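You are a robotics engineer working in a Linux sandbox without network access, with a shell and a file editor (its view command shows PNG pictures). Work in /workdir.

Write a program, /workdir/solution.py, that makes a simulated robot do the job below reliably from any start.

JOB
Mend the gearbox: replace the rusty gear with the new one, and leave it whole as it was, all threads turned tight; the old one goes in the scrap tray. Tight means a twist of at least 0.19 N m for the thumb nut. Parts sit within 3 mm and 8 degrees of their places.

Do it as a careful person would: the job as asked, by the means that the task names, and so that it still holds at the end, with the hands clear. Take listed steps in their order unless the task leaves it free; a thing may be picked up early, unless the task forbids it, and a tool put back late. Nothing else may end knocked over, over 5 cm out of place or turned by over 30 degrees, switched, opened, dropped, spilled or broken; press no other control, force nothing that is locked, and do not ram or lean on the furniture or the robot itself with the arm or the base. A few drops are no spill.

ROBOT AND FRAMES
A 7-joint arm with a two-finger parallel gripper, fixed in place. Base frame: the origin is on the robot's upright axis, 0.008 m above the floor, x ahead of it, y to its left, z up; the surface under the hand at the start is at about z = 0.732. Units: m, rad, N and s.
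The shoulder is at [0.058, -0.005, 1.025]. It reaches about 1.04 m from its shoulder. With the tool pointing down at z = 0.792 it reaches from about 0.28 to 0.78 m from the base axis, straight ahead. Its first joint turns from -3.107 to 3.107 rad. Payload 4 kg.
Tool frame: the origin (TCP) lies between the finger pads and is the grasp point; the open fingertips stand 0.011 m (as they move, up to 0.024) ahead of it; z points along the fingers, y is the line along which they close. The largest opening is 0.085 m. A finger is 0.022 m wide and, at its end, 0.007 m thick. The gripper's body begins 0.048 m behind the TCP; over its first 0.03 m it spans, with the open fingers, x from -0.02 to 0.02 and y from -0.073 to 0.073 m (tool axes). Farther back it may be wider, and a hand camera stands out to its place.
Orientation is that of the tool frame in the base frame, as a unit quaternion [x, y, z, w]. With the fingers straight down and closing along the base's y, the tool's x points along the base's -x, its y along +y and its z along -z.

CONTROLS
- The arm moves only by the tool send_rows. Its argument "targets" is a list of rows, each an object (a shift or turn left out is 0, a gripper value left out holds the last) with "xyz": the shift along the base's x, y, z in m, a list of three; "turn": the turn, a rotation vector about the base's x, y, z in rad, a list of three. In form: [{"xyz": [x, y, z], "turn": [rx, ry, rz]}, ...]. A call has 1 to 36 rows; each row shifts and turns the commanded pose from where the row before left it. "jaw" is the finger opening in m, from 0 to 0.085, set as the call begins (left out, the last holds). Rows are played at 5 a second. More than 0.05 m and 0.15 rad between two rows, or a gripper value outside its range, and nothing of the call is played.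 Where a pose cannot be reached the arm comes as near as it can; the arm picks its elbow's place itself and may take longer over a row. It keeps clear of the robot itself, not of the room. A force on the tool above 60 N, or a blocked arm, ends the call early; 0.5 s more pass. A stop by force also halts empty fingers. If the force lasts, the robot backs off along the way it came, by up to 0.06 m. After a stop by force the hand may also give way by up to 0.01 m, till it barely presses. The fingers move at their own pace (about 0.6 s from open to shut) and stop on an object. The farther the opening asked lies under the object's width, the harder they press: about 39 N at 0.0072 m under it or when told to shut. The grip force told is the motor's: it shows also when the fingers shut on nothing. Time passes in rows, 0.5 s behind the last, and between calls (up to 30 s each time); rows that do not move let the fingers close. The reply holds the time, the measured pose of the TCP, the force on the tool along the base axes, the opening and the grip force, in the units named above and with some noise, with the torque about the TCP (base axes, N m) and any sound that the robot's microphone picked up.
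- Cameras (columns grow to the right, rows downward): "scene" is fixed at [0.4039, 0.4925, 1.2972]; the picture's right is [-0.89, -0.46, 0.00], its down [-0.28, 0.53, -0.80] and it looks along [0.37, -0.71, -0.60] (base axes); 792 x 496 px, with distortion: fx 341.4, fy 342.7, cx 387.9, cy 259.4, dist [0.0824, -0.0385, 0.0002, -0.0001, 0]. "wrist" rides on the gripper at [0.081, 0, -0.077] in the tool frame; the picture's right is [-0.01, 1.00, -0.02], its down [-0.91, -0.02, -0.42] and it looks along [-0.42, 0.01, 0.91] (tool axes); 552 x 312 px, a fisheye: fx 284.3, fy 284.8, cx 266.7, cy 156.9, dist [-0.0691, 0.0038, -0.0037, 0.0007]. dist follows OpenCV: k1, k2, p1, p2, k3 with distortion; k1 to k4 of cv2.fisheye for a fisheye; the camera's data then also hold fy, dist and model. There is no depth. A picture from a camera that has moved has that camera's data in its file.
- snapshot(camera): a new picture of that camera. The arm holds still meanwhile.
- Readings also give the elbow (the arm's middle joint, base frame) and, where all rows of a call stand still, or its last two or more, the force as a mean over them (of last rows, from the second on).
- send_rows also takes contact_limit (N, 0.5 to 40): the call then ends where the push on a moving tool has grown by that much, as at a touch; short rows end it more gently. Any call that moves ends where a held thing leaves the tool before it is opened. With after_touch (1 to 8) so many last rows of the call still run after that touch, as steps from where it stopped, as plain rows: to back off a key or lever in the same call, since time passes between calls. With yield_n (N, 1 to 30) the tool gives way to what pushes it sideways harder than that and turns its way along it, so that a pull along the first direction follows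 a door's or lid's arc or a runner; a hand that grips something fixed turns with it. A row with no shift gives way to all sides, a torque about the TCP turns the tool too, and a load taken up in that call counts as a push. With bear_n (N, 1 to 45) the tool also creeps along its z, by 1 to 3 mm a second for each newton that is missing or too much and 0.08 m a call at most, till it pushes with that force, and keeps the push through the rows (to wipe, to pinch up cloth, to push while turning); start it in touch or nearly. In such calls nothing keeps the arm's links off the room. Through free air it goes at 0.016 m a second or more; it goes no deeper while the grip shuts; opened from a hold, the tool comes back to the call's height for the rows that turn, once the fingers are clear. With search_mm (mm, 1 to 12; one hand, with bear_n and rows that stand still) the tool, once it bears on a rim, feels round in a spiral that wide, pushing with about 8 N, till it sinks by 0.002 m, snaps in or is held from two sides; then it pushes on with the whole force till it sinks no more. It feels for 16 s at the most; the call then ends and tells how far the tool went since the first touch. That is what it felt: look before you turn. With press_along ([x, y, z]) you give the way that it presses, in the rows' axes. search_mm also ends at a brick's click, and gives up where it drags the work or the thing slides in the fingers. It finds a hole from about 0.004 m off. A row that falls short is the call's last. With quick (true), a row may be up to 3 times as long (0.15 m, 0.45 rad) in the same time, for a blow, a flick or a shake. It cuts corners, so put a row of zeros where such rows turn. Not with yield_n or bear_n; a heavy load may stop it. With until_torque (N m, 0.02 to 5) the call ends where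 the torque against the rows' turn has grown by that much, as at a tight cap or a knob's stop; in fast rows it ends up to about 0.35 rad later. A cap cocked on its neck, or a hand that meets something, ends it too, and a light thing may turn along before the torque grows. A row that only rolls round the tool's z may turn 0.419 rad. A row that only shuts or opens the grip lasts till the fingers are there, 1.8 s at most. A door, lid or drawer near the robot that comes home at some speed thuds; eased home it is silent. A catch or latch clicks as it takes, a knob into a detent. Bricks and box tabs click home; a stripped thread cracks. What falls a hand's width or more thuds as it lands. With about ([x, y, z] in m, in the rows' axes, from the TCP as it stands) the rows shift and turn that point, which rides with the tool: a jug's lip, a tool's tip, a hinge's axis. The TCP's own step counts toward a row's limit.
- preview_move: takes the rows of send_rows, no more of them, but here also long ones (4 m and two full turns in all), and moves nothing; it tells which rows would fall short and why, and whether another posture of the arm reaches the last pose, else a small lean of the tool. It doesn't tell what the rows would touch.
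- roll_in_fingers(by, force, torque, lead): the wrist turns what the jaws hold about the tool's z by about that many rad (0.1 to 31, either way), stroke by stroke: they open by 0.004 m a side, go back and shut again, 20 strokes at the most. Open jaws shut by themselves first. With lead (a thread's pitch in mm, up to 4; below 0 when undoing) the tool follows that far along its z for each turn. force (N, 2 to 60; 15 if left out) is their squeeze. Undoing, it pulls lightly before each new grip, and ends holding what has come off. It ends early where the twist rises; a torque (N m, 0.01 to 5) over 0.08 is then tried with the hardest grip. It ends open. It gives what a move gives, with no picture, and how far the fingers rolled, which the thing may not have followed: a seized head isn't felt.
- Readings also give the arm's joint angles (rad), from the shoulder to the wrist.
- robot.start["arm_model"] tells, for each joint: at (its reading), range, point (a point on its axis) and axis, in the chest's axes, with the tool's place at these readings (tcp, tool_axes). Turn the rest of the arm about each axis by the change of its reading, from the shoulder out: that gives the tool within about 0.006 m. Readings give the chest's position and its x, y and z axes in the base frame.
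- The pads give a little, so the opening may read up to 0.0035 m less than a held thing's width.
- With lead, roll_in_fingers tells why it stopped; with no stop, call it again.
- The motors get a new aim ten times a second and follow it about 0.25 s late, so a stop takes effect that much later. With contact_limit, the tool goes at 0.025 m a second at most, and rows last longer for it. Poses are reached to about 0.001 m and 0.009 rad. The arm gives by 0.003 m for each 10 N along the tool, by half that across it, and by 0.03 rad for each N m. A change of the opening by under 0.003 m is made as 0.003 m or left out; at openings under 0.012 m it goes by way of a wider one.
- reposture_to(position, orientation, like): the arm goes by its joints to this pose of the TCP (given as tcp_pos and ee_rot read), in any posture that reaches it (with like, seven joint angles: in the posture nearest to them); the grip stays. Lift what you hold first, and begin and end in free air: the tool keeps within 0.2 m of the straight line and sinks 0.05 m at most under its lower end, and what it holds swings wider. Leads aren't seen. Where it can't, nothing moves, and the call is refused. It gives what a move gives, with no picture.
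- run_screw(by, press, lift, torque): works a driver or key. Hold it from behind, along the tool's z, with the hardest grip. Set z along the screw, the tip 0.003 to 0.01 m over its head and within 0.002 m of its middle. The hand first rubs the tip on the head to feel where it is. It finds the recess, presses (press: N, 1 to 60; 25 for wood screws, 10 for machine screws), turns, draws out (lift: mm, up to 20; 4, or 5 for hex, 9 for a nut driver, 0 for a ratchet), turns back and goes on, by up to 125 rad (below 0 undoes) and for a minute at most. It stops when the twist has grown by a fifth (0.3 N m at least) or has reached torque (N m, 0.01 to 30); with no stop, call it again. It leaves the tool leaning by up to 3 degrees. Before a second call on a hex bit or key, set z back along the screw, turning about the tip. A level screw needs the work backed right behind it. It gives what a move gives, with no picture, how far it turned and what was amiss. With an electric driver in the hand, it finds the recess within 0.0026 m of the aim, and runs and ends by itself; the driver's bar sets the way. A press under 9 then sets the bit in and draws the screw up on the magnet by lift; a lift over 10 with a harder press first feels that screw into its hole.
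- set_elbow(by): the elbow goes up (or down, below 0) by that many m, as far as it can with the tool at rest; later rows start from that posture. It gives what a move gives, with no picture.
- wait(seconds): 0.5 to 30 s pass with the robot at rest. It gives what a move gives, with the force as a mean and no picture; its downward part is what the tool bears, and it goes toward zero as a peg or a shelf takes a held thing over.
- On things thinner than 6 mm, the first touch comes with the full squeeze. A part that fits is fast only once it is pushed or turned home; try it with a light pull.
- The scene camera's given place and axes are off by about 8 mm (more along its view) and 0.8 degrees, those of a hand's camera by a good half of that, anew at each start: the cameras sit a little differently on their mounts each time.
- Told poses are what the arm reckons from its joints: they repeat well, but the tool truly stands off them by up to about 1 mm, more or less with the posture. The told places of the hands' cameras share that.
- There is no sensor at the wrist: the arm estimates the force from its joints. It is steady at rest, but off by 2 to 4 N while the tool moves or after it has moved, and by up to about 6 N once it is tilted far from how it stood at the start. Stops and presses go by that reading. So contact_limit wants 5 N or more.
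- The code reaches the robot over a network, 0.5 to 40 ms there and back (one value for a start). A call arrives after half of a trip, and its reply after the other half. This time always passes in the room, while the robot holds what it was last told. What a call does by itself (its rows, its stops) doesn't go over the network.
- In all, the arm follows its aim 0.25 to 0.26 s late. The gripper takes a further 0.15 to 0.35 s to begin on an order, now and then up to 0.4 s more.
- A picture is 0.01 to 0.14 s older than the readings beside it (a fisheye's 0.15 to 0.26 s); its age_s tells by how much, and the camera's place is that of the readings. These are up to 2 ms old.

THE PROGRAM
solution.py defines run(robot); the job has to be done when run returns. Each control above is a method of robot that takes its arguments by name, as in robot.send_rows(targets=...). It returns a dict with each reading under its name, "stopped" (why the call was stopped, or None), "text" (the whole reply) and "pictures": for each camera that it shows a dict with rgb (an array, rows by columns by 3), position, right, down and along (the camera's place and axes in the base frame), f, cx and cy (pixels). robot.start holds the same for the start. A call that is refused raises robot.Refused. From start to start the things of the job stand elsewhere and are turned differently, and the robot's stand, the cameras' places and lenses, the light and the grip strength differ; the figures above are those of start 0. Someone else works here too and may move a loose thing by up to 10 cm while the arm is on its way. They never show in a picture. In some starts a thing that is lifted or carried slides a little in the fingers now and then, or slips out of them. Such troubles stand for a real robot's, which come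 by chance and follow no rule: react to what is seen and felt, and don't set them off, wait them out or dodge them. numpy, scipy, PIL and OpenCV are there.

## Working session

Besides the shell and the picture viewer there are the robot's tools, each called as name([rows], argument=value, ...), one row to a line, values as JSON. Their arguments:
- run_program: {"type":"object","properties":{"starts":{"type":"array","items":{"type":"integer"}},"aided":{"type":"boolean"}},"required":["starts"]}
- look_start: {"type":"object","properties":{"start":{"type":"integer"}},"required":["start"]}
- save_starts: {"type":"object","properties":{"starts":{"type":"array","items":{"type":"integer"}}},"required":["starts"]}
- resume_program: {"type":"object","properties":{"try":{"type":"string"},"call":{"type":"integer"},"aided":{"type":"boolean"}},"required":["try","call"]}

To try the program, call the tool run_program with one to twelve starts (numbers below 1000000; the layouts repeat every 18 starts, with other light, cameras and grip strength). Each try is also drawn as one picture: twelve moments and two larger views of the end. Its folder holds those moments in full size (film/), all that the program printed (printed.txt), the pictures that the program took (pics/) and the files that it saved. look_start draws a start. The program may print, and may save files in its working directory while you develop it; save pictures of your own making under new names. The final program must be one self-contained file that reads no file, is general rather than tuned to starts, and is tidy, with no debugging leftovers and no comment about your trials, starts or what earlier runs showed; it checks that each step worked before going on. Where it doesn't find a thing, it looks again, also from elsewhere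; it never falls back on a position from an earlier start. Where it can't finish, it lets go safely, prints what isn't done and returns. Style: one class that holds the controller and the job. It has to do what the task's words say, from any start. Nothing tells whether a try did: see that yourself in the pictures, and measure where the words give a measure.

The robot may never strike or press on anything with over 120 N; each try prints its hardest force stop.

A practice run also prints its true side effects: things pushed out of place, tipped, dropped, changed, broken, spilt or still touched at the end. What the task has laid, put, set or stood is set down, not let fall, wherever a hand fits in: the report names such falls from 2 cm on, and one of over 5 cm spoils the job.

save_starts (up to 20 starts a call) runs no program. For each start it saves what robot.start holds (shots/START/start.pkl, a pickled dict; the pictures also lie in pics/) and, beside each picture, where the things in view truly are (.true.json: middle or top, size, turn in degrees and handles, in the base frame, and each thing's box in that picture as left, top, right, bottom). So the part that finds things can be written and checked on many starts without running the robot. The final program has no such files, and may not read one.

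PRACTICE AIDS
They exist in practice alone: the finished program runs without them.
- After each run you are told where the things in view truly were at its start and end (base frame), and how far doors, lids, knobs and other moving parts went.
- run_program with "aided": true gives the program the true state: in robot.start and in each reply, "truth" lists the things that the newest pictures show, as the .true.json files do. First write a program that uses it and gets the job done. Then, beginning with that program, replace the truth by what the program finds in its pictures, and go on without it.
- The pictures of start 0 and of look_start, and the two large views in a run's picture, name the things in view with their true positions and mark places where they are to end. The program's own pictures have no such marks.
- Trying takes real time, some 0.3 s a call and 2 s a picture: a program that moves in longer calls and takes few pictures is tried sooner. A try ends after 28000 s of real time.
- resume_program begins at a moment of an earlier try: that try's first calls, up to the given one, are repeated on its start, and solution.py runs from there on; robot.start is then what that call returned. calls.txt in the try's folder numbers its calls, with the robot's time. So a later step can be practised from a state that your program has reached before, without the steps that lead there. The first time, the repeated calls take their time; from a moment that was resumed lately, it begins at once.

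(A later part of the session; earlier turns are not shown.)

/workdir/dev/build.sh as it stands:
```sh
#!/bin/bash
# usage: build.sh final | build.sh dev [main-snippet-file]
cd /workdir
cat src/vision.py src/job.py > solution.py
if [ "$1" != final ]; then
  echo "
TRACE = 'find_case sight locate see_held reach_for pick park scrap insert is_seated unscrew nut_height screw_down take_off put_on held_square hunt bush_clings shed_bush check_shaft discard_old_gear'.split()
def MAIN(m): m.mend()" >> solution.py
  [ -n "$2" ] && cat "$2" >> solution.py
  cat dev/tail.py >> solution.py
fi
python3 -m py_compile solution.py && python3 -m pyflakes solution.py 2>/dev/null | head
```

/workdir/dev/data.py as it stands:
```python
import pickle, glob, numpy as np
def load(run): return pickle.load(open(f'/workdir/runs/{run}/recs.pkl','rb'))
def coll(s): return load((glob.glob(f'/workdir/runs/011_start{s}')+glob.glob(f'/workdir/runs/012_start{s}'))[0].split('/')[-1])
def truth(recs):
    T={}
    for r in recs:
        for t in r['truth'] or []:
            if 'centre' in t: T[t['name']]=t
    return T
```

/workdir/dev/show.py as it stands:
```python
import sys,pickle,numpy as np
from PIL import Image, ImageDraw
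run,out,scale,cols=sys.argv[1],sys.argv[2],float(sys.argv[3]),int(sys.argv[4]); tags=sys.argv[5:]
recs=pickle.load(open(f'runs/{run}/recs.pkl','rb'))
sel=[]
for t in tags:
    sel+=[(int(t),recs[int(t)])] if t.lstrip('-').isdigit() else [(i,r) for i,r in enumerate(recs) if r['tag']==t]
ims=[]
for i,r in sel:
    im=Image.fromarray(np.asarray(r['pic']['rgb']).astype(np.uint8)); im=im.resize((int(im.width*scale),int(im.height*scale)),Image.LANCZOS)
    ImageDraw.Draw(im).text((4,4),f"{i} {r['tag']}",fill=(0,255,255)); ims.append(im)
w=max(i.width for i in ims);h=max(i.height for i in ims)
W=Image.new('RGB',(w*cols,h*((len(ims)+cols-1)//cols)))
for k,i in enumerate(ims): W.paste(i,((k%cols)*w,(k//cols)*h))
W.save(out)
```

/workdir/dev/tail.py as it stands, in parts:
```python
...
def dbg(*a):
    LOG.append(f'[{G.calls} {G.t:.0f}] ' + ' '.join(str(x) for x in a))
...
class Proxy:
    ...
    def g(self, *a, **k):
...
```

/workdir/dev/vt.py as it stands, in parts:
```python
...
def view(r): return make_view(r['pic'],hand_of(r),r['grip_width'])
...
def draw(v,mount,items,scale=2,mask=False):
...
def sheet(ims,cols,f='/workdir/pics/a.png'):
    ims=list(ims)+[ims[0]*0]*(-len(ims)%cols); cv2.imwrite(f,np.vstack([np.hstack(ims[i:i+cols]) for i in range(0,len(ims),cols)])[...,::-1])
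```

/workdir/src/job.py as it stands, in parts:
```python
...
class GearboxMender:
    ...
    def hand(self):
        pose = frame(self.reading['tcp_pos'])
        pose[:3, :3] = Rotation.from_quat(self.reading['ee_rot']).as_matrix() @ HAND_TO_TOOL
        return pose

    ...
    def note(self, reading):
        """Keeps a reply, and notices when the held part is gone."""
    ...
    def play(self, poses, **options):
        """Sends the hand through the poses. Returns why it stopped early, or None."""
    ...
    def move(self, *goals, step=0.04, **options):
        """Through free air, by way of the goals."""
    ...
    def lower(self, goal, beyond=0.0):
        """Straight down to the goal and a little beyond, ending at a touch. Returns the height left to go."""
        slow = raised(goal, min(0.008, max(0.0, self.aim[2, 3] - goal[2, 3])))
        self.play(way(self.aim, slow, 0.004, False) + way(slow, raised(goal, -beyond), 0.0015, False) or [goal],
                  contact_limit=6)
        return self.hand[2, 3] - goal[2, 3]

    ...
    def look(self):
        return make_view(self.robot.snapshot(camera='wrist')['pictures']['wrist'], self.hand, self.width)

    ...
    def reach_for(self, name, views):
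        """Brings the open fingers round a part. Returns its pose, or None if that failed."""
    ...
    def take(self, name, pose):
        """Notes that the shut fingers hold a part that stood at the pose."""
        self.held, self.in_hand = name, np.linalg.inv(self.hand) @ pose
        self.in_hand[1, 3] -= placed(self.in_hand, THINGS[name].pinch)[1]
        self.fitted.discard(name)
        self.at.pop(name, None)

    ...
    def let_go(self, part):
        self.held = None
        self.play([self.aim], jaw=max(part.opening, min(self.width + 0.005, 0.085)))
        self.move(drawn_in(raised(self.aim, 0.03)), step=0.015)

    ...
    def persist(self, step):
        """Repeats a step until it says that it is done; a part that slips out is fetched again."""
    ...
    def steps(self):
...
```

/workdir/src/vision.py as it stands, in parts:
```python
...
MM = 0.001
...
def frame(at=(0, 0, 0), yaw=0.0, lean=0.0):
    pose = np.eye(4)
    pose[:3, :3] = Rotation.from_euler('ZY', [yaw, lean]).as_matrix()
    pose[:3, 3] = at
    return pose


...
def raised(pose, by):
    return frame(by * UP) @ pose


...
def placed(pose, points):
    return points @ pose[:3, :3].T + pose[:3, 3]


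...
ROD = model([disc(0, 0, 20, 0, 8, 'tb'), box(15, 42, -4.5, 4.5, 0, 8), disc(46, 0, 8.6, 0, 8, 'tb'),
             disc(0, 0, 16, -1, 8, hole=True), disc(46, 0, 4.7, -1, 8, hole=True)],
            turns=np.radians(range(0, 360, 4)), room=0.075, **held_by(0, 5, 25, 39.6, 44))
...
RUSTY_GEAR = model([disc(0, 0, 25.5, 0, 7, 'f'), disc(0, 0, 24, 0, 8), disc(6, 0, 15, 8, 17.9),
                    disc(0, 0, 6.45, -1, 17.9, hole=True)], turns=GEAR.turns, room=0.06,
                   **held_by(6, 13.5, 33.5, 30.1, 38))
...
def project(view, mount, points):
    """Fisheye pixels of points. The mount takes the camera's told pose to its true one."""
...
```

run_program(starts=[0,1,4,6,8,9,11,12], aided=true)

```text
start 0: the program ran to its end; ended at 868 s after 308 calls; force stops 0; side effects: none; picture: runs/021_start0/film.png
truly, at the start (base frame, m): gear case middle [0.559, 0.04, 0.763], turned -94.0 degrees; gear middle [0.644, 0.304, 0.75], turned 126.0 degrees; drive pinion middle [0.563, 0.097, 0.772], turned -94.0 degrees; drive slider middle [0.554, -0.025, 0.76], turned -94.0 degrees; slider wiper middle [0.554, -0.027, 0.767], turned -94.0 degrees; gear case cover middle [0.559, 0.045, 0.784], turned -94.0 degrees; thumb nut middle [0.512, 0.084, 0.786], turned -94.0 degrees; thumb nut middle [0.605, -0.003, 0.786], turned -94.0 degrees; scrap tray top [0.555, -0.165, 0.736], turned -88.0 degrees; green work t-shirt middle [0.672, -0.378, 0.792], its own corners (two of the hem, then the upper outer ends) [[0.709, -0.295, 0.739], [0.69, -0.335, 0.739], [0.63, -0.302, 0.755], [0.647, -0.297, 0.739]], the middle of its top edge [0.664, -0.396, 0.834], 10% lying open; scrap tray middle [0.555, -0.165, 0.745], turned -88.0 degrees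; small laundry basket middle [0.668, -0.385, 0.777], turned -92.0 degrees
truly, at the end (base frame, m): gear case middle [0.559, 0.04, 0.763], turned -94.0 degrees; drive pinion middle [0.563, 0.097, 0.772], turned -94.0 degrees; drive slider middle [0.554, -0.024, 0.76], turned -94.0 degrees; slider wiper middle [0.554, -0.026, 0.767], turned -94.0 degrees; gear case cover middle [0.559, 0.046, 0.784], turned -94.0 degrees; thumb nut middle [0.512, 0.084, 0.786], turned 98.0 degrees; thumb nut middle [0.606, -0.003, 0.786], turned 100.0 degrees; rusty gear middle [0.556, -0.165, 0.745], turned -119.0 degrees; scrap tray top [0.555, -0.165, 0.736], turned -88.0 degrees; gearbox leaflet middle [0.817, 0.033, 0.865], turned -101.0 degrees; scrap tray middle [0.555, -0.165, 0.745], turned -88.0 degrees; green work t-shirt middle [0.672, -0.378, 0.792], its own corners (two of the hem, then the upper outer ends) [[0.709, -0.295, 0.739], [0.69, -0.335, 0.739], [0.63, -0.302, 0.755], [0.647, -0.297, 0.739]], the middle of its top edge [0.664, -0.396, 0.834], 10% lying open; small laundry basket middle [0.668, -0.385, 0.777], turned -92.0 degrees; gear board middle [0.56, 0.378, 0.741], turned -88.0 degrees
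The gearbox is mended.
sim 868.4 real 1561 calls 308

start 1: the program ran to its end; ended at 917 s after 330 calls; force stops 0; side effects: none; picture: runs/021_start1/film.png
truly, at the start (base frame, m): gear case middle [0.66, 0.058, 0.773], turned -150.0 degrees; gear middle [0.657, 0.329, 0.76], turned -141.0 degrees; drive pinion middle [0.71, 0.086, 0.782], turned -150.0 degrees; drive slider middle [0.604, 0.026, 0.769], turned -150.0 degrees; slider wiper middle [0.602, 0.025, 0.776], turned -150.0 degrees; gear case cover middle [0.664, 0.06, 0.794], turned -150.0 degrees; thumb nut middle [0.67, 0.121, 0.796], turned -150.0 degrees; thumb nut middle [0.65, -0.005, 0.796], turned -150.0 degrees; scrap tray top [0.705, -0.147, 0.746], turned -110.0 degrees
truly, at the end (base frame, m): gear case middle [0.66, 0.058, 0.773], turned -150.0 degrees; drive pinion middle [0.709, 0.086, 0.782], turned -152.0 degrees; drive slider middle [0.604, 0.026, 0.769], turned -151.0 degrees; slider wiper middle [0.602, 0.025, 0.776], turned -151.0 degrees; gear case cover middle [0.665, 0.06, 0.794], turned -150.0 degrees; thumb nut middle [0.67, 0.121, 0.796], turned 42.0 degrees; thumb nut middle [0.65, -0.005, 0.796], turned 37.0 degrees; rusty gear middle [0.705, -0.146, 0.755], turned -169.0 degrees; scrap tray top [0.705, -0.147, 0.746], turned -110.0 degrees; scrap tray middle [0.705, -0.147, 0.755], turned -110.0 degrees; gearbox leaflet middle [0.933, 0.154, 0.875], turned -85.0 degrees; green work t-shirt middle [0.748, -0.38, 0.802], its own corners (two of the hem, then the upper outer ends) [[0.788, -0.298, 0.749], [0.768, -0.337, 0.749], [0.708, -0.302, 0.765], [0.725, -0.297, 0.748]], the middle of its top edge [0.739, -0.398, 0.843],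 10% lying open; gear board middle [0.667, 0.367, 0.751], turned -90.0 degrees; small laundry basket middle [0.744, -0.386, 0.787], turned -94.0 degrees
The gearbox is mended.
sim 917.2 real 1648 calls 330

start 4: the program ran to its end; ended at 412 s after 149 calls; force stops 0; side effects: none; picture: runs/021_start4/film.png
truly, at the start (base frame, m): gear case middle [0.471, 0.311, 0.772], turned -70.0 degrees; gear middle [0.52, 0.527, 0.759], turned 170.0 degrees; drive pinion middle [0.452, 0.365, 0.781], turned -70.0 degrees; drive slider middle [0.493, 0.25, 0.768], turned -70.0 degrees; slider wiper middle [0.494, 0.248, 0.776], turned -70.0 degrees; gear case cover middle [0.469, 0.316, 0.793], turned -70.0 degrees; thumb nut middle [0.41, 0.332, 0.795], turned -70.0 degrees; thumb nut middle [0.532, 0.291, 0.795], turned -70.0 degrees; scrap tray top [0.636, 0.024, 0.745], turned -90.0 degrees; green work t-shirt middle [0.748, -0.187, 0.801], its own corners (two of the hem, then the upper outer ends) [[0.775, -0.1, 0.748], [0.761, -0.142, 0.748], [0.697, -0.117, 0.764], [0.713, -0.109, 0.747]], the middle of its top edge [0.742, -0.206, 0.843], 10% lying open; scrap tray middle [0.636, 0.024, 0.754], turned -90.0 degrees; small laundry basket middle [0.745, -0.194, 0.786], turned -85.0 degrees
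truly, at the end (base frame, m): gear case middle [0.471, 0.311, 0.772], turned -70.0 degrees; thrust washer middle [0.464, 0.33, 0.759], turned -69.0 degrees; gear bush middle [0.466, 0.298, 0.764], turned -105.0 degrees; gear middle [0.52, 0.527, 0.759], turned 170.0 degrees; drive pinion middle [0.452, 0.365, 0.781], turned -70.0 degrees; drive slider middle [0.493, 0.25, 0.768], turned -70.0 degrees; connecting rod middle [0.5, 0.11, 0.745], turned -93.0 degrees; slider wiper middle [0.494, 0.248, 0.776], turned -70.0 degrees; gear case cover middle [0.36, 0.141, 0.751], turned -82.0 degrees; thumb nut middle [0.351, 0.266, 0.749], turned 142.0 degrees; thumb nut middle [0.327, 0.331, 0.749], turned 167.0 degrees; rusty gear middle [0.336, 0.431, 0.75], turned -50.0 degrees; scrap tray top [0.636, 0.024, 0.745], turned -90.0 degrees; gear board middle [0.523, 0.583, 0.75], turned -93.0 degrees
stopped: the old gear could not be set into the tray. Not done: put the rusty gear in the scrap tray; check the washer and the bush; have the washer on; have the bush on; have the new gear on; have the rod on; have the cover on; have the first nut on; have the second nut on
sim 412.3 real 667 calls 149

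start 6: the program ran to its end; ended at 860 s after 298 calls; force stops 0; side effects: none; picture: runs/021_start6/film.png
truly, at the start (base frame, m): gear case middle [0.666, 0.039, 0.777], turned -85.0 degrees; gear middle [0.727, 0.242, 0.764], turned 175.0 degrees; drive pinion middle [0.66, 0.096, 0.786], turned -85.0 degrees; gear case cover middle [0.665, 0.044, 0.798], turned -85.0 degrees; thumb nut middle [0.612, 0.074, 0.8], turned -85.0 degrees; thumb nut middle [0.719, 0.004, 0.8], turned -85.0 degrees; scrap tray top [0.722, -0.194, 0.75], turned -89.0 degrees
truly, at the end (base frame, m): gear case middle [0.666, 0.039, 0.777], turned -85.0 degrees; drive pinion middle [0.661, 0.096, 0.786], turned -82.0 degrees; drive slider middle [0.672, -0.024, 0.773], turned -85.0 degrees; gear case cover middle [0.665, 0.045, 0.798], turned -85.0 degrees; thumb nut middle [0.612, 0.075, 0.8], turned 110.0 degrees; thumb nut middle [0.719, 0.004, 0.8], turned 109.0 degrees; rusty gear middle [0.722, -0.194, 0.759], turned -106.0 degrees; scrap tray top [0.722, -0.194, 0.75], turned -89.0 degrees; scrap tray middle [0.722, -0.194, 0.759], turned -89.0 degrees; gearbox leaflet middle [1.002, 0.066, 0.879], turned -88.0 degrees; gear board middle [0.739, 0.322, 0.755], turned -92.0 degrees
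the rod slipped out of the fingers
The gearbox is mended.
sim 860.2 real 1452 calls 298

start 8: the program ran to its end; ended at 464 s after 170 calls; force stops 0; side effects: none; picture: runs/021_start8/film.png
truly, at the start (base frame, m): gear case middle [0.66, 0.015, 0.771], turned -137.0 degrees; gear middle [0.794, 0.255, 0.759], turned 37.0 degrees; drive pinion middle [0.702, 0.054, 0.78], turned -137.0 degrees; drive slider middle [0.613, -0.029, 0.768], turned -137.0 degrees; gear case cover middle [0.664, 0.019, 0.792], turned -137.0 degrees; thumb nut middle [0.655, 0.079, 0.794], turned -137.0 degrees; thumb nut middle [0.665, -0.049, 0.794], turned -137.0 degrees; scrap tray top [0.746, -0.215, 0.745], turned -111.0 degrees
truly, at the end (base frame, m): gear case middle [0.66, 0.015, 0.771], turned -137.0 degrees; thrust washer middle [0.674, 0.029, 0.758], turned -137.0 degrees; gear bush middle [0.409, 0.108, 0.751], turned -122.0 degrees; gear middle [0.794, 0.255, 0.759], turned 37.0 degrees; drive pinion middle [0.702, 0.054, 0.78], turned -137.0 degrees; drive slider middle [0.613, -0.029, 0.768], turned -137.0 degrees; connecting rod middle [0.595, -0.181, 0.745], turned -156.0 degrees; slider wiper middle [0.611, -0.031, 0.775], turned -137.0 degrees; gear case cover middle [0.49, -0.097, 0.75], turned -151.0 degrees; thumb nut middle [0.57, 0.105, 0.748], turned 82.0 degrees; thumb nut middle [0.515, 0.055, 0.748], turned 85.0 degrees; rusty gear middle [0.408, 0.107, 0.759], turned -122.0 degrees; scrap tray top [0.746, -0.215, 0.745], turned -111.0 degrees; gear board middle [0.71, 0.322, 0.749], turned -83.0 degrees
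stopped: the old gear could not be set into the tray. Not done: put the rusty gear in the scrap tray; check the washer and the bush; have the washer on; have the bush on; have the new gear on; have the rod on; have the cover on; have the first nut on; have the second nut on
there is no free place for the old gear
sim 463.9 real 769 calls 170

start 9: the program ran to its end; ended at 824 s after 288 calls; force stops 0; side effects: none; picture: runs/021_start9/film.png
truly, at the start (base frame, m): gear case middle [0.603, 0.049, 0.766], turned -36.0 degrees; gear middle [0.696, 0.294, 0.754], turned -52.0 degrees; drive pinion middle [0.557, 0.083, 0.775], turned -36.0 degrees; drive slider middle [0.655, 0.011, 0.763], turned -36.0 degrees; gear case cover middle [0.599, 0.052, 0.787], turned -36.0 degrees; thumb nut middle [0.541, 0.033, 0.789], turned -36.0 degrees; thumb nut middle [0.665, 0.066, 0.789], turned -36.0 degrees; scrap tray top [0.645, -0.203, 0.74], turned -82.0 degrees; scrap tray middle [0.645, -0.203, 0.748], turned -82.0 degrees
truly, at the end (base frame, m): gear case middle [0.603, 0.049, 0.766], turned -36.0 degrees; drive pinion middle [0.557, 0.083, 0.775], turned -25.0 degrees; drive slider middle [0.655, 0.011, 0.763], turned -37.0 degrees; slider wiper middle [0.657, 0.009, 0.77], turned -37.0 degrees; gear case cover middle [0.599, 0.052, 0.787], turned -36.0 degrees; thumb nut middle [0.541, 0.033, 0.789], turned 152.0 degrees; thumb nut middle [0.665, 0.066, 0.789], turned 155.0 degrees; rusty gear middle [0.646, -0.201, 0.749], turned -62.0 degrees; scrap tray top [0.645, -0.203, 0.74], turned -82.0 degrees; gearbox leaflet middle [0.927, -0.008, 0.868], turned -80.0 degrees; scrap tray middle [0.645, -0.203, 0.748],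 turned -82.0 degrees; gear board middle [0.659, 0.333, 0.744], turned -88.0 degrees
The gearbox is mended.
sim 823.6 real 1489 calls 288

start 11: the program ran to its end; ended at 953 s after 341 calls; force stops 0; side effects: none; picture: runs/021_start11/film.png
truly, at the start (base frame, m): gear case middle [0.679, 0.107, 0.769], turned -104.0 degrees; gear middle [0.739, 0.332, 0.757], turned 54.0 degrees; drive pinion middle [0.693, 0.162, 0.778], turned -104.0 degrees; drive slider middle [0.664, 0.044, 0.766], turned -104.0 degrees; gear case cover middle [0.68, 0.112, 0.79], turned -104.0 degrees; thumb nut middle [0.64, 0.158, 0.792], turned -104.0 degrees; thumb nut middle [0.718, 0.057, 0.792], turned -104.0 degrees; scrap tray top [0.68, -0.14, 0.743], turned -86.0 degrees
truly, at the end (base frame, m): gear case middle [0.679, 0.107, 0.769], turned -104.0 degrees; drive pinion middle [0.692, 0.163, 0.778], turned -105.0 degrees; drive slider middle [0.664, 0.044, 0.766], turned -104.0 degrees; slider wiper middle [0.663, 0.042, 0.773], turned -104.0 degrees; gear case cover middle [0.681, 0.112, 0.79], turned -103.0 degrees; thumb nut middle [0.64, 0.158, 0.792], turned 88.0 degrees; thumb nut middle [0.718, 0.057, 0.792], turned 88.0 degrees; rusty gear middle [0.681, -0.138, 0.752], turned -127.0 degrees; scrap tray top [0.68, -0.14, 0.743], turned -86.0 degrees; scrap tray middle [0.68, -0.14, 0.751], turned -86.0 degrees; gearbox leaflet middle [0.932, 0.109, 0.871], turned -97.0 degrees; gear board middle [0.726, 0.426, 0.747], turned -96.0 degrees
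the new gear slipped out of the fingers
The gearbox is mended.
sim 953.2 real 1645 calls 341

start 12: the program ran to its end; ended at 947 s after 274 calls; force stops 0; side effects: none; picture: runs/021_start12/film.png
truly, at the start (base frame, m): gear case middle [0.669, 0.258, 0.763], turned -144.0 degrees; gear middle [0.703, 0.494, 0.75], turned -126.0 degrees; drive pinion middle [0.715, 0.292, 0.772], turned -144.0 degrees; drive slider middle [0.616, 0.22, 0.759], turned -144.0 degrees; slider wiper middle [0.614, 0.219, 0.766], turned -144.0 degrees; gear case cover middle [0.673, 0.261, 0.784], turned -144.0 degrees; thumb nut middle [0.672, 0.322, 0.786], turned -144.0 degrees; thumb nut middle [0.666, 0.194, 0.786], turned -144.0 degrees; scrap tray top [0.762, -0.015, 0.736], turned -41.0 degrees
truly, at the end (base frame, m): gear case middle [0.669, 0.258, 0.763], turned -144.0 degrees; gear bush middle [0.685, 0.27, 0.761], turned -144.0 degrees; gear middle [0.703, 0.494, 0.75], turned -126.0 degrees; drive pinion middle [0.715, 0.292, 0.772], turned -144.0 degrees; drive slider middle [0.616, 0.22, 0.759], turned -144.0 degrees; connecting rod middle [0.624, 0.162, 0.754], turned -171.0 degrees; slider wiper middle [0.614, 0.219, 0.766], turned -146.0 degrees; gear case cover middle [0.483, 0.171, 0.742], turned -145.0 degrees; thumb nut middle [0.558, 0.344, 0.74], turned 76.0 degrees; thumb nut middle [0.689, 0.114, 0.74], turned 58.0 degrees; rusty gear middle [0.685, 0.27, 0.76], turned -144.0 degrees; scrap tray top [0.762, -0.015, 0.736], turned -41.0 degrees; scrap tray middle [0.762, -0.015, 0.745], turned -41.0 degrees; gearbox leaflet middle [0.954, 0.29, 0.865], turned -78.0 degrees; gear board middle [0.655, 0.515,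 0.741], turned -101.0 degrees
the rod slipped out of the fingers
stopped: a step failed too often. Not done: take the rod off; put the rusty gear in the scrap tray; check the washer and the bush; have the washer on; have the bush on; have the new gear on; have the rod on; have the cover on; have the first nut on; have the second nut on
sim 946.7 real 1206 calls 274
```

```bash
cd /workdir && for s in 0 1 6 9 11; do echo -n "$s: "; grep -c ">bush_clings" runs/021_start$s/log.txt; done; for s in 4 8; do echo == $s; sed -n '/>shed_bush/,/>park/p' runs/021_start$s/log.txt | grep -v "snap\|fit \|>bush_cl\|sight\|see_held" | sed 's/j3,7.*//' | cut -c1-150 | head -22; done; cat > dev/t11.py <<'E'
from vt import *
ims=[]
for s in (4,8,0):
    R=load(f'021_start{s}')
    idx=[i for i,r in enumerate(R) if r['tag']=='bush_clings']; idx=(idx[:1]*3+idx)[-3:]+[idx[-1]+1]
    for i in idx:
        r=R[i]; v=view(r); p=project(v,r['mount'],placed(v.hand@r['in_hand'],np.array([0,0,.018]))).round().astype(int)
        ims.append(cv2.resize((v.rgb[p[1]-50:p[1]+30,p[0]-40:p[0]+40]*255).astype(np.uint8),(160,160)))
sheet(ims,4)
E
cd dev; python3 t11.py
```

```text
0: 5
1: 3
6: 2
9: 4
11: 4
== 4
[121 360]   >shed_bush [] old gear
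[122 362]    send 7 {} p [466.2, 324.8, 808.4] aimerr [-0.1, 0.2, 0.1] f [-1.0, 0.0, -3.0] tz -0.07 w 0.03 
[123 362]     [([0.464, 0.33, 0.77], 0)]
[123 362]    <bush_clings False
[124 366]    send 18 {} p [467.1, 324.6, 815.8] aimerr [0.8, -0.0, -0.5] f [-1.1, 0.0, -1.4] tz -0.02 w 0.03 
[125 368]    send 5 {} p [466.8, 324.8, 821.0] aimerr [0.5, 0.2, -0.3] f [-0.1, 0.0, -1.9] tz -0.09 w 0.03 
[125 368]    <pick True
[125 368]  >scrap [] old gear
[126 373]    send 23 {} p [633.6, 18.5, 832.8] aimerr [0.0, 0.1, -0.2] f [-1.7, -0.9, -1.0] tz -0.17 w 0.03 
[127 373]    in hand [2.2, -0.4, 1.0, -0.5, -6.2, 0.0]
[128 375]    send 5 {} p [632.6, 16.4, 809.7] aimerr [-0.0, -0.1, -0.1] f [-1.5, -1.4, -0.8] tz -0.1 w 0.03 
[129 377]    send 16 {'contact_limit': 6} p [633.5, 16.4, 793.7] aimerr [0.9, -0.1, 23.9] f [-1.2, -1.0, 0.0] tz -0.01 w 0.03 
[130 379]    send 9 {} p [632.8, 16.6, 828.6] aimerr [0.2, 0.1, -1.2] f [-1.8, 0.2, 0.3] tz -0.18 w 0.03 
[131 379]    in hand [2.0, -0.2, 1.0, -0.5, -6.2, -0.2]
[132 381]    send 5 {} p [632.6, 17.1, 808.9] aimerr [-0.1, 0.0, -0.2] f [-0.9, -1.6, -0.7] tz -0.24 w 0.03 
[133 383]    send 16 {'contact_limit': 6} p [633.2, 17.1, 793.7] aimerr [0.5, 0.0, 24.6] f [-0.2, -0.6, -1.2] tz -0.02 w 0.03 
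[134 385]    send 9 {} p [633.1, 17.3, 828.9] aimerr [0.4, 0.2, -0.2] f [-1.8, -0.7, -1.5] tz -0.13 w 0.03 
[135 385]    in hand [1.7, -0.4, 0.9, -0.6, -6.2, 0.0]
[136 387]    send 5 {} p [632.8, 17.1, 808.8] aimerr [0.0, 0.1, -0.1] f [-2.3, -0.5, -0.2] tz -0.01 w 0.03 
[137 389]    send 16 {'contact_limit': 6} p [633.3, 17.1, 793.3] aimerr [0.5, 0.1, 24.4] f [-2.4, -1.0, 0.4] tz -0.03 w 0.03 
[138 391]    send 9 {} p [632.8, 16.8, 829.2] aimerr [0.0, -0.2, 0.3] f [-0.7, 0.1, -1.6] tz 0.0 w 0.03 
[139 391]    in hand [1.8, -0.2, 0.9, -0.6, -6.2, -0.3]
== 8
[120 367]   >shed_bush [] old gear
[121 369]    send 7 {} p [670.0, 24.9, 808.3] aimerr [-0.3, 0.1, 0.1] f [0.0, -0.5, -3.9] tz -0.16 w 0.0299 
[122 369]     [([0.675, 0.029, 0.785], 0)]
[122 369]    <bush_clings True
[123 372]    send 12 {'quick': True} p [670.8, 25.5, 808.3] aimerr [0.5, 0.7, 4.1] f [-1.4, -0.3, 5.0] tz -0.07 w 0.0299 
[124 378]    send 31 {} p [670.7, 25.0, 804.6] aimerr [0.4, 0.2, 0.4] f [-2.2, -0.5, -2.4] tz -0.04 w 0.0299 
[125 380]    send 5 {} p [670.6, 24.8, 808.4] aimerr [0.3, -0.0, 0.2] f [-1.1, 0.1, -3.5] tz -0.12 w 0.0299 
[126 380]     [([0.675, 0.029, 0.773], 1)]
[126 380]    <bush_clings True
[127 383]    send 12 {'quick': True} p [670.3, 25.8, 804.3] aimerr [-0.0, 1.0, 0.1] f [-0.8, 0.2, -3.8] tz -0.08 w 0.0299 
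[128 390]    send 31 {} p [670.3, 25.4, 804.7] aimerr [-0.0, 0.6, 0.5] f [-1.4, -0.3, -3.4] tz -0.16 w 0.0299 
[129 391]    send 5 {} p [670.2, 25.4, 808.8] aimerr [-0.1, 0.6, 0.6] f [-1.0, -0.8, -4.2] tz -0.18 w 0.0299 
[130 391]     [([0.675, 0.029, 0.77], 0)]
[130 391]    <bush_clings False
[131 395]    send 18 {} p [670.8, 25.2, 815.7] aimerr [0.5, 0.4, -0.5] f [-0.4, -0.2, -3.6] tz -0.22 w 0.0299 
[132 397]    send 5 {} p [671.0, 25.2, 820.8] aimerr [0.7, 0.4, -0.4] f [-0.8, -0.6, -3.5] tz -0.32 w 0.0299 
[132 397]    <pick True
[132 397]  >scrap [] old gear
[133 401]    send 20 {} p [734.3, -215.0, 833.1] aimerr [0.3, 0.0, -0.7] f [-1.5, 0.4, -1.7] tz -0.02 w 0.0299 
[134 401]    in hand [0.7, 0.4, -0.0, -0.0, 0.4, -1.0]
[135 403]    send 5 {} p [734.0, -213.9, 813.6] aimerr [0.2, 0.4, -0.0] f [-1.2, 0.2, -2.8] tz -0.05 w 0.0299 
[136 405]    send 16 {'contact_limit': 6} p [734.7, -213.9, 794.3] aimerr [0.9, 0.4, 20.7] f [-2.3, 0.1, -0.6] tz 0.01 w 0.0299 
```

View /workdir/pics/a.png

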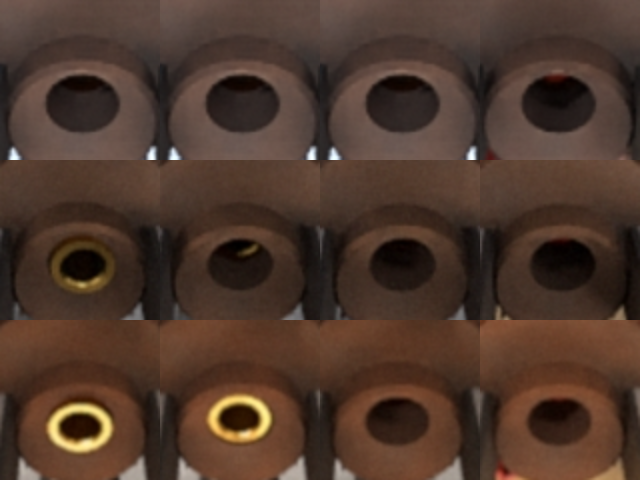

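```bash
cd /workdir/dev && cat > t11.py <<'E'
from vt import *
for s in (4,8,0,9,11,1):
    R=load(f'021_start{s}'); out=[]
    for i,r in enumerate(R):
        if r['held']=='old gear':
            T={t['name']:t for t in r['truth'] or [] if 'centre' in t}; g=T['rusty gear']
            out.append(f"{i}{r['tag'][:4]} g{round((g['foot_top_z'][0]-r['case'][2,3])*1e3)}/{g['tilt']} "+' '.join(f"{n[-4:]}{np.round((np.array(T[n]['centre'])-g['centre'])*1e3).astype(int).tolist()}/{T[n]['tilt']}" for n in ('gear bush',) if n in T))
    print(s,'; '.join(out))
E
python3 t11.py; ls ../runs/021_start4/film | head -20; cd ..; python3 dev/show.py 021_start4 pics/a.png 1.0 2 27 30
```

```text
4 25bush g34/0 bush[0, 0, -14]/0; 26scra g58/1 bush[-1, 0, -15]/1; 27scra g52/6 bush[0, 2, -14]/6; 28scra g52/6 bush[0, 2, -14]/6; 29scra g53/6 bush[0, 1, -14]/7; 30park g18/4 
8 25bush g34/0 bush[1, 0, 1]/0; 26bush g33/3 bush[0, 0, -12]/1; 27bush g35/0 bush[0, 0, -16]/0; 28scra g59/1 bush[-1, -1, -16]/2; 29scra g60/1 bush[-1, -1, -17]/1; 30scra g60/1 bush[-1, 0, -16]/1; 31scra g59/1 bush[0, 0, -16]/1; 32park g23/0 bush[1, -1, -16]/7; 33park g23/0 bush[0, 0, -11]/3; 34park g23/0 bush[0, 0, -10]/9; 35park g23/0 bush[-1, 0, -10]/9; 36park g24/0 bush[-1, 0, -10]/10
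0 25bush g34/0 bush[0, 0, 1]/0; 26bush g34/0 bush[0, 0, 1]/1; 27bush g33/0 bush[-1, -1, 1]/1; 28bush g34/0 bush[-1, 0, -2]/0; 29bush g35/1 ; 30scra g59/1 bush[4, 226, -40]/0
9 25bush g35/0 bush[1, 0, 1]/0; 26bush g34/1 bush[0, -1, -10]/1; 27bush g35/0 bush[-1, -1, -11]/0; 28bush g36/0 bush[0, 0, -16]/0; 29scra g60/0 
11 25bush g36/0 bush[0, 0, 1]/0; 26bush g36/0 bush[0, 0, 1]/0; 27bush g35/0 bush[0, 0, 1]/1; 28bush g35/0 bush[-1, 0, -13]/0; 29scra g61/0 
1 25bush g34/0 bush[0, 1, 1]/0; 26bush g33/0 bush[0, 0, 1]/2; 27bush g34/2 bush[-1, 0, -15]/1; 28scra g57/2 bush[-26, 215, -39]/0
00_0s.png
01_21s.png
02_56s.png
03_78s.png
04_94s.png
05_121s.png
06_163s.png
07_201s.png
08_245s.png
09_294s.png
10_362s.png
11_412s.png
```

View /workdir/pics/a.png

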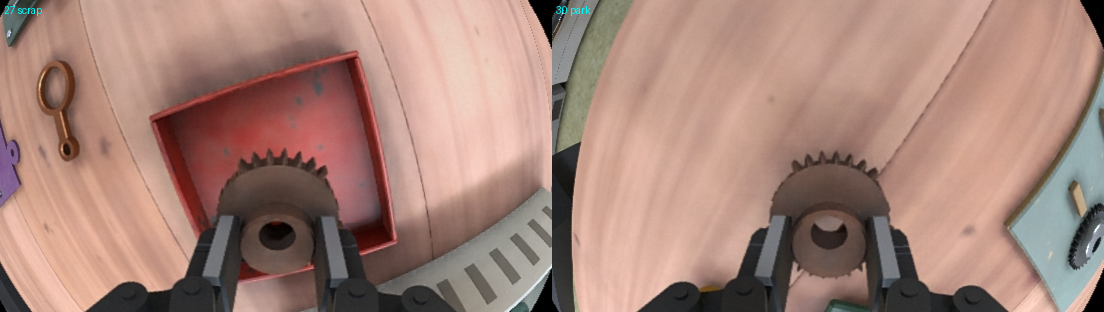

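```bash
cd /workdir && sed -n '/!park/,$p' runs/021_start12/log.txt | grep -v "snap\|>hunt\|>locate" | sed 's/j3,7.*//; s/tz [-0-9.]* //' | awk '/fit /{f=$0; next} {if(f!=""){print f; f=""} print}' | cut -c1-140 | sed -n '2,36p'; grep -h HUNT runs/021_start{6,11}/log.txt; grep -c HUNT runs/021_start*/log.txt | tr '\n' ' '; cd dev; cat > t12.py <<'E'
from vt import *
R=load('021_start12'); print([(i,r['tag'][:4]) for i,r in enumerate(R)][20:34])
idx=[i for i,r in enumerate(R) if r['tag']=='reach_for' and 'rod' in r['at']]
sheet([draw(view(R[i]),R[i]['mount'],[(ROD,R[j]['at']['rod'])],1) for i,j in ((idx[0]-1,idx[0]),(idx[0],idx[0]))],2)
E
python3 t12.py
```

```text
[110 363] !take_off InterruptedError('the rod slipped out of the fingers')
[111 364]    send 6 {} p [620.7, 155.0, 859.6] aimerr [-0.2, 0.1, 0.0] f [-1.6, 0.5, -0.9] w 0.0 
[111 364] >take_off ['rod'] 
[111 364]  >pick ['rod'] 
[112 366]    send 5 {'jaw': 0.085} p [620.5, 155.3, 882.1] aimerr [-0.5, 0.3, 0.2] f [-1.4, -0.1, -1.8] w 0.085 
[114 370]    send 18 {} p [621.0, 155.3, 892.3] aimerr [0.0, 0.3, 0.4] f [-1.2, 1.0, -0.2] w 0.085 
[116 377]    send 32 {} p [620.5, 155.0, 892.3] aimerr [-0.5, -0.0, 0.4] f [-0.4, 0.7, 0.1] w 0.085 
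[117 377]    HUNT rod 0.85 [838.4, 206.0, 760.0] tilt 39 [([0.624, 0.162, 0.754], 90)]
[118 389]    send 20 {'jaw': 0.085} p [808.1, 187.4, 893.0] aimerr [0.3, -0.4, 0.2] f [-2.1, -0.1, -0.6] w 0.085 
[120 394]    send 20 {} p [729.1, 166.7, 889.9] aimerr [0.2, -1.3, -2.0] f [-0.8, 1.3, -0.3] w 0.085 
[122 401]    send 32 {} p [729.8, 166.6, 893.5] aimerr [0.9, -1.4, 1.6] f [-1.6, 1.1, 0.7] w 0.085 
[123 401]    HUNT rod 0.76 [845.9, 333.4, 745.7] tilt 128 [([0.624, 0.162, 0.754], 90)]
[123 401]   >reach_for ['rod'] 
[124 414]    send 27 {'jaw': 0.044} p [823.4, 345.1, 794.7] aimerr [-0.5, 1.3, -0.6] f [-2.2, -0.4, 2.2] w 0.0441 
[125 414]      fit ROD 1 q 0.12 d [-0.1, 0.2, -0.0, -0.0, 0.0, -3.7] at [840.6, 346.4, 755.4]
[125 414]    <pick False
[125 414]    <take_off False
[125 414] >take_off ['rod'] 
[125 414]  >pick ['rod'] 
[126 417]    send 12 {'jaw': 0.085} p [791.3, 326.3, 895.5] aimerr [-1.1, 1.4, -0.1] f [-2.3, -0.4, 0.1] w 0.085 
[128 421]    send 20 {} p [733.7, 299.9, 892.3] aimerr [43.3, 20.2, 0.4] f [-0.4, 0.6, -0.7] w 0.085 
[130 427]    send 27 {} p [690.7, 280.0, 892.6] aimerr [0.3, 0.3, 0.7] f [-0.9, 0.4, 1.1] w 0.085 
[131 427]    HUNT rod 0.71 [845.3, 486.8, 769.4] tilt 70 [([0.624, 0.162, 0.754], 90)]
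[132 436]    send 21 {'jaw': 0.085} p [703.5, 306.6, 891.4] aimerr [-75.7, -140.2, 8.5] f [-0.8, -0.1, -0.7] w 0.085 
[134 443]    send 29 {} p [646.4, 364.7, 890.8] aimerr [0.6, 0.8, -1.1] f [-1.3, -0.5, 0.2] w 0.085 
[136 450]    send 32 {} p [646.5, 364.7, 890.5] aimerr [0.7, 0.8, -1.4] f [-0.5, 0.5, -0.2] w 0.085 
[137 450]    HUNT rod 0.75 [848.5, 325.8, 742.4] tilt 130 [([0.624, 0.162, 0.754], 90)]
[137 450]   >reach_for ['rod'] 
[138 463]    send 30 {'jaw': 0.044} p [832.3, 306.6, 789.1] aimerr [-1.1, -0.5, -0.4] f [-3.8, -0.9, 1.1] w 0.0441 
[139 463]      fit ROD 1 q 0.15 d [-0.9, -2.1, 0.0, 0.0, 0.0, 3.1] at [848.5, 310.1, 752.3]
[139 463]    <pick False
[139 463]    <take_off False
[139 463] >take_off ['rod'] 
[139 463]  >pick ['rod'] 
[140 466]    send 11 {'jaw': 0.085} p [800.5, 290.8, 889.7] aimerr [-0.8, -0.6, -0.7] f [-1.7, 0.4, 0.9] w 0.085 
[117 373]    HUNT rod 0.77 [520.4, 159.5, 749.9] tilt 0 [([0.521, 0.159, 0.75], 0)]
[160 459]    HUNT new gear 0.78 [740.1, 332.9, 750.3] tilt 0 [([0.741, 0.332, 0.757], 0)]
[166 481]    HUNT new gear 0.74 [740.6, 333.1, 749.5] tilt 0 [([0.741, 0.332, 0.757], 0)]
runs/021_start0/log.txt:0 runs/021_start1/log.txt:0 runs/021_start11/log.txt:2 runs/021_start12/log.txt:22 runs/021_start4/log.txt:0 runs/021_start6/log.txt:1 runs/021_start8/log.txt:0 runs/021_start9/log.txt:0 [(20, 'take'), (21, 'reac'), (22, 'loca'), (23, 'hunt'), (24, 'hunt'), (25, 'loca'), (26, 'hunt'), (27, 'hunt'), (28, 'reac'), (29, 'loca'), (30, 'hunt'), (31, 'hunt'), (32, 'loca'), (33, 'hunt')]
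```

View /workdir/pics/a.png

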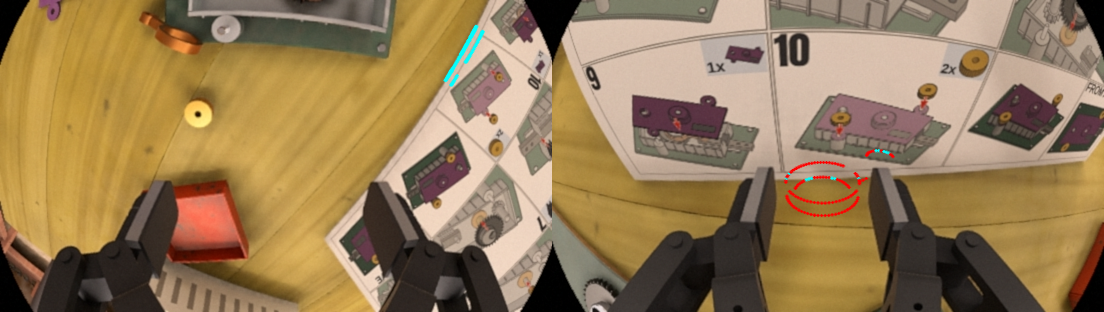

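```bash
cd /workdir && cat > dev/m4.py <<'E'
def REL(m):
    m.look(); T = {t['name']: t for t in G.truth}
    g, b = T.get('rusty gear'), T.get('gear bush')
    return round((b['foot_top_z'][0] - m.table) * 1e3 - 19) if b else None
def MAIN(m):
    for words, step in list(m.steps())[:5]: m.persist(step)
    name = 'old gear'; out = []
    for k, (dx, dy, fast) in enumerate([(0, 0, 0), (0, 0, 1), (0, 0, 0), (.8, 0, 0), (-.8, 0, 0), (0, .8, 0), (0, -.8, 0), (.8, 0, 1), (-.8, 0, 1), (0, .8, 1), (0, -.8, 1), (0, 0, 1)]):
        pose = m.reach_for(name, [])
        if pose is None: out.append('noreach'); break
        m.play([m.aim], jaw=0.0); base = m.aim; m.take(name, pose)
        m.move(raised(base, 0.011), step=0.004); seq = [REL(m)]
        while (seq[-1] or 0) > 2 and len(seq) < 25:
            m.note(m.robot.wait(seconds=4)); seq.append(REL(m))
        up = frame((dx * MM, dy * MM, 0)) @ raised(base, 0.011)
        if dx or dy: m.play([up, up])
        if fast: m.play([raised(up, 0.017)] * 2)
        else: m.move(raised(up, 0.017), step=0.003)
        a = REL(m); m.note(m.robot.wait(seconds=3)); b = REL(m)
        out.append(f"{k}:{seq if len(seq) < 4 else (len(seq), seq[0], seq[-3:])}>{a},{b}".replace(' ', '').replace('None', '-'))
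        m.move(raised(base, 0.026)); gap = m.lower(base)
        if gap > 0.003:
            m.play([m.aim] * 3, bear_n=8, search_mm=3); gap = m.lower(raised(m.aim, base[2, 3] - m.aim[2, 3])); out.append(f'gap{gap * 1e3:.0f}')
        m.fitted.add(name); m.let_go(RUSTY_GEAR); dbg('EXP', out[-2:])
    print(*out)
E
dev/build.sh dev dev/m4.py
```

```text
(no output)
```

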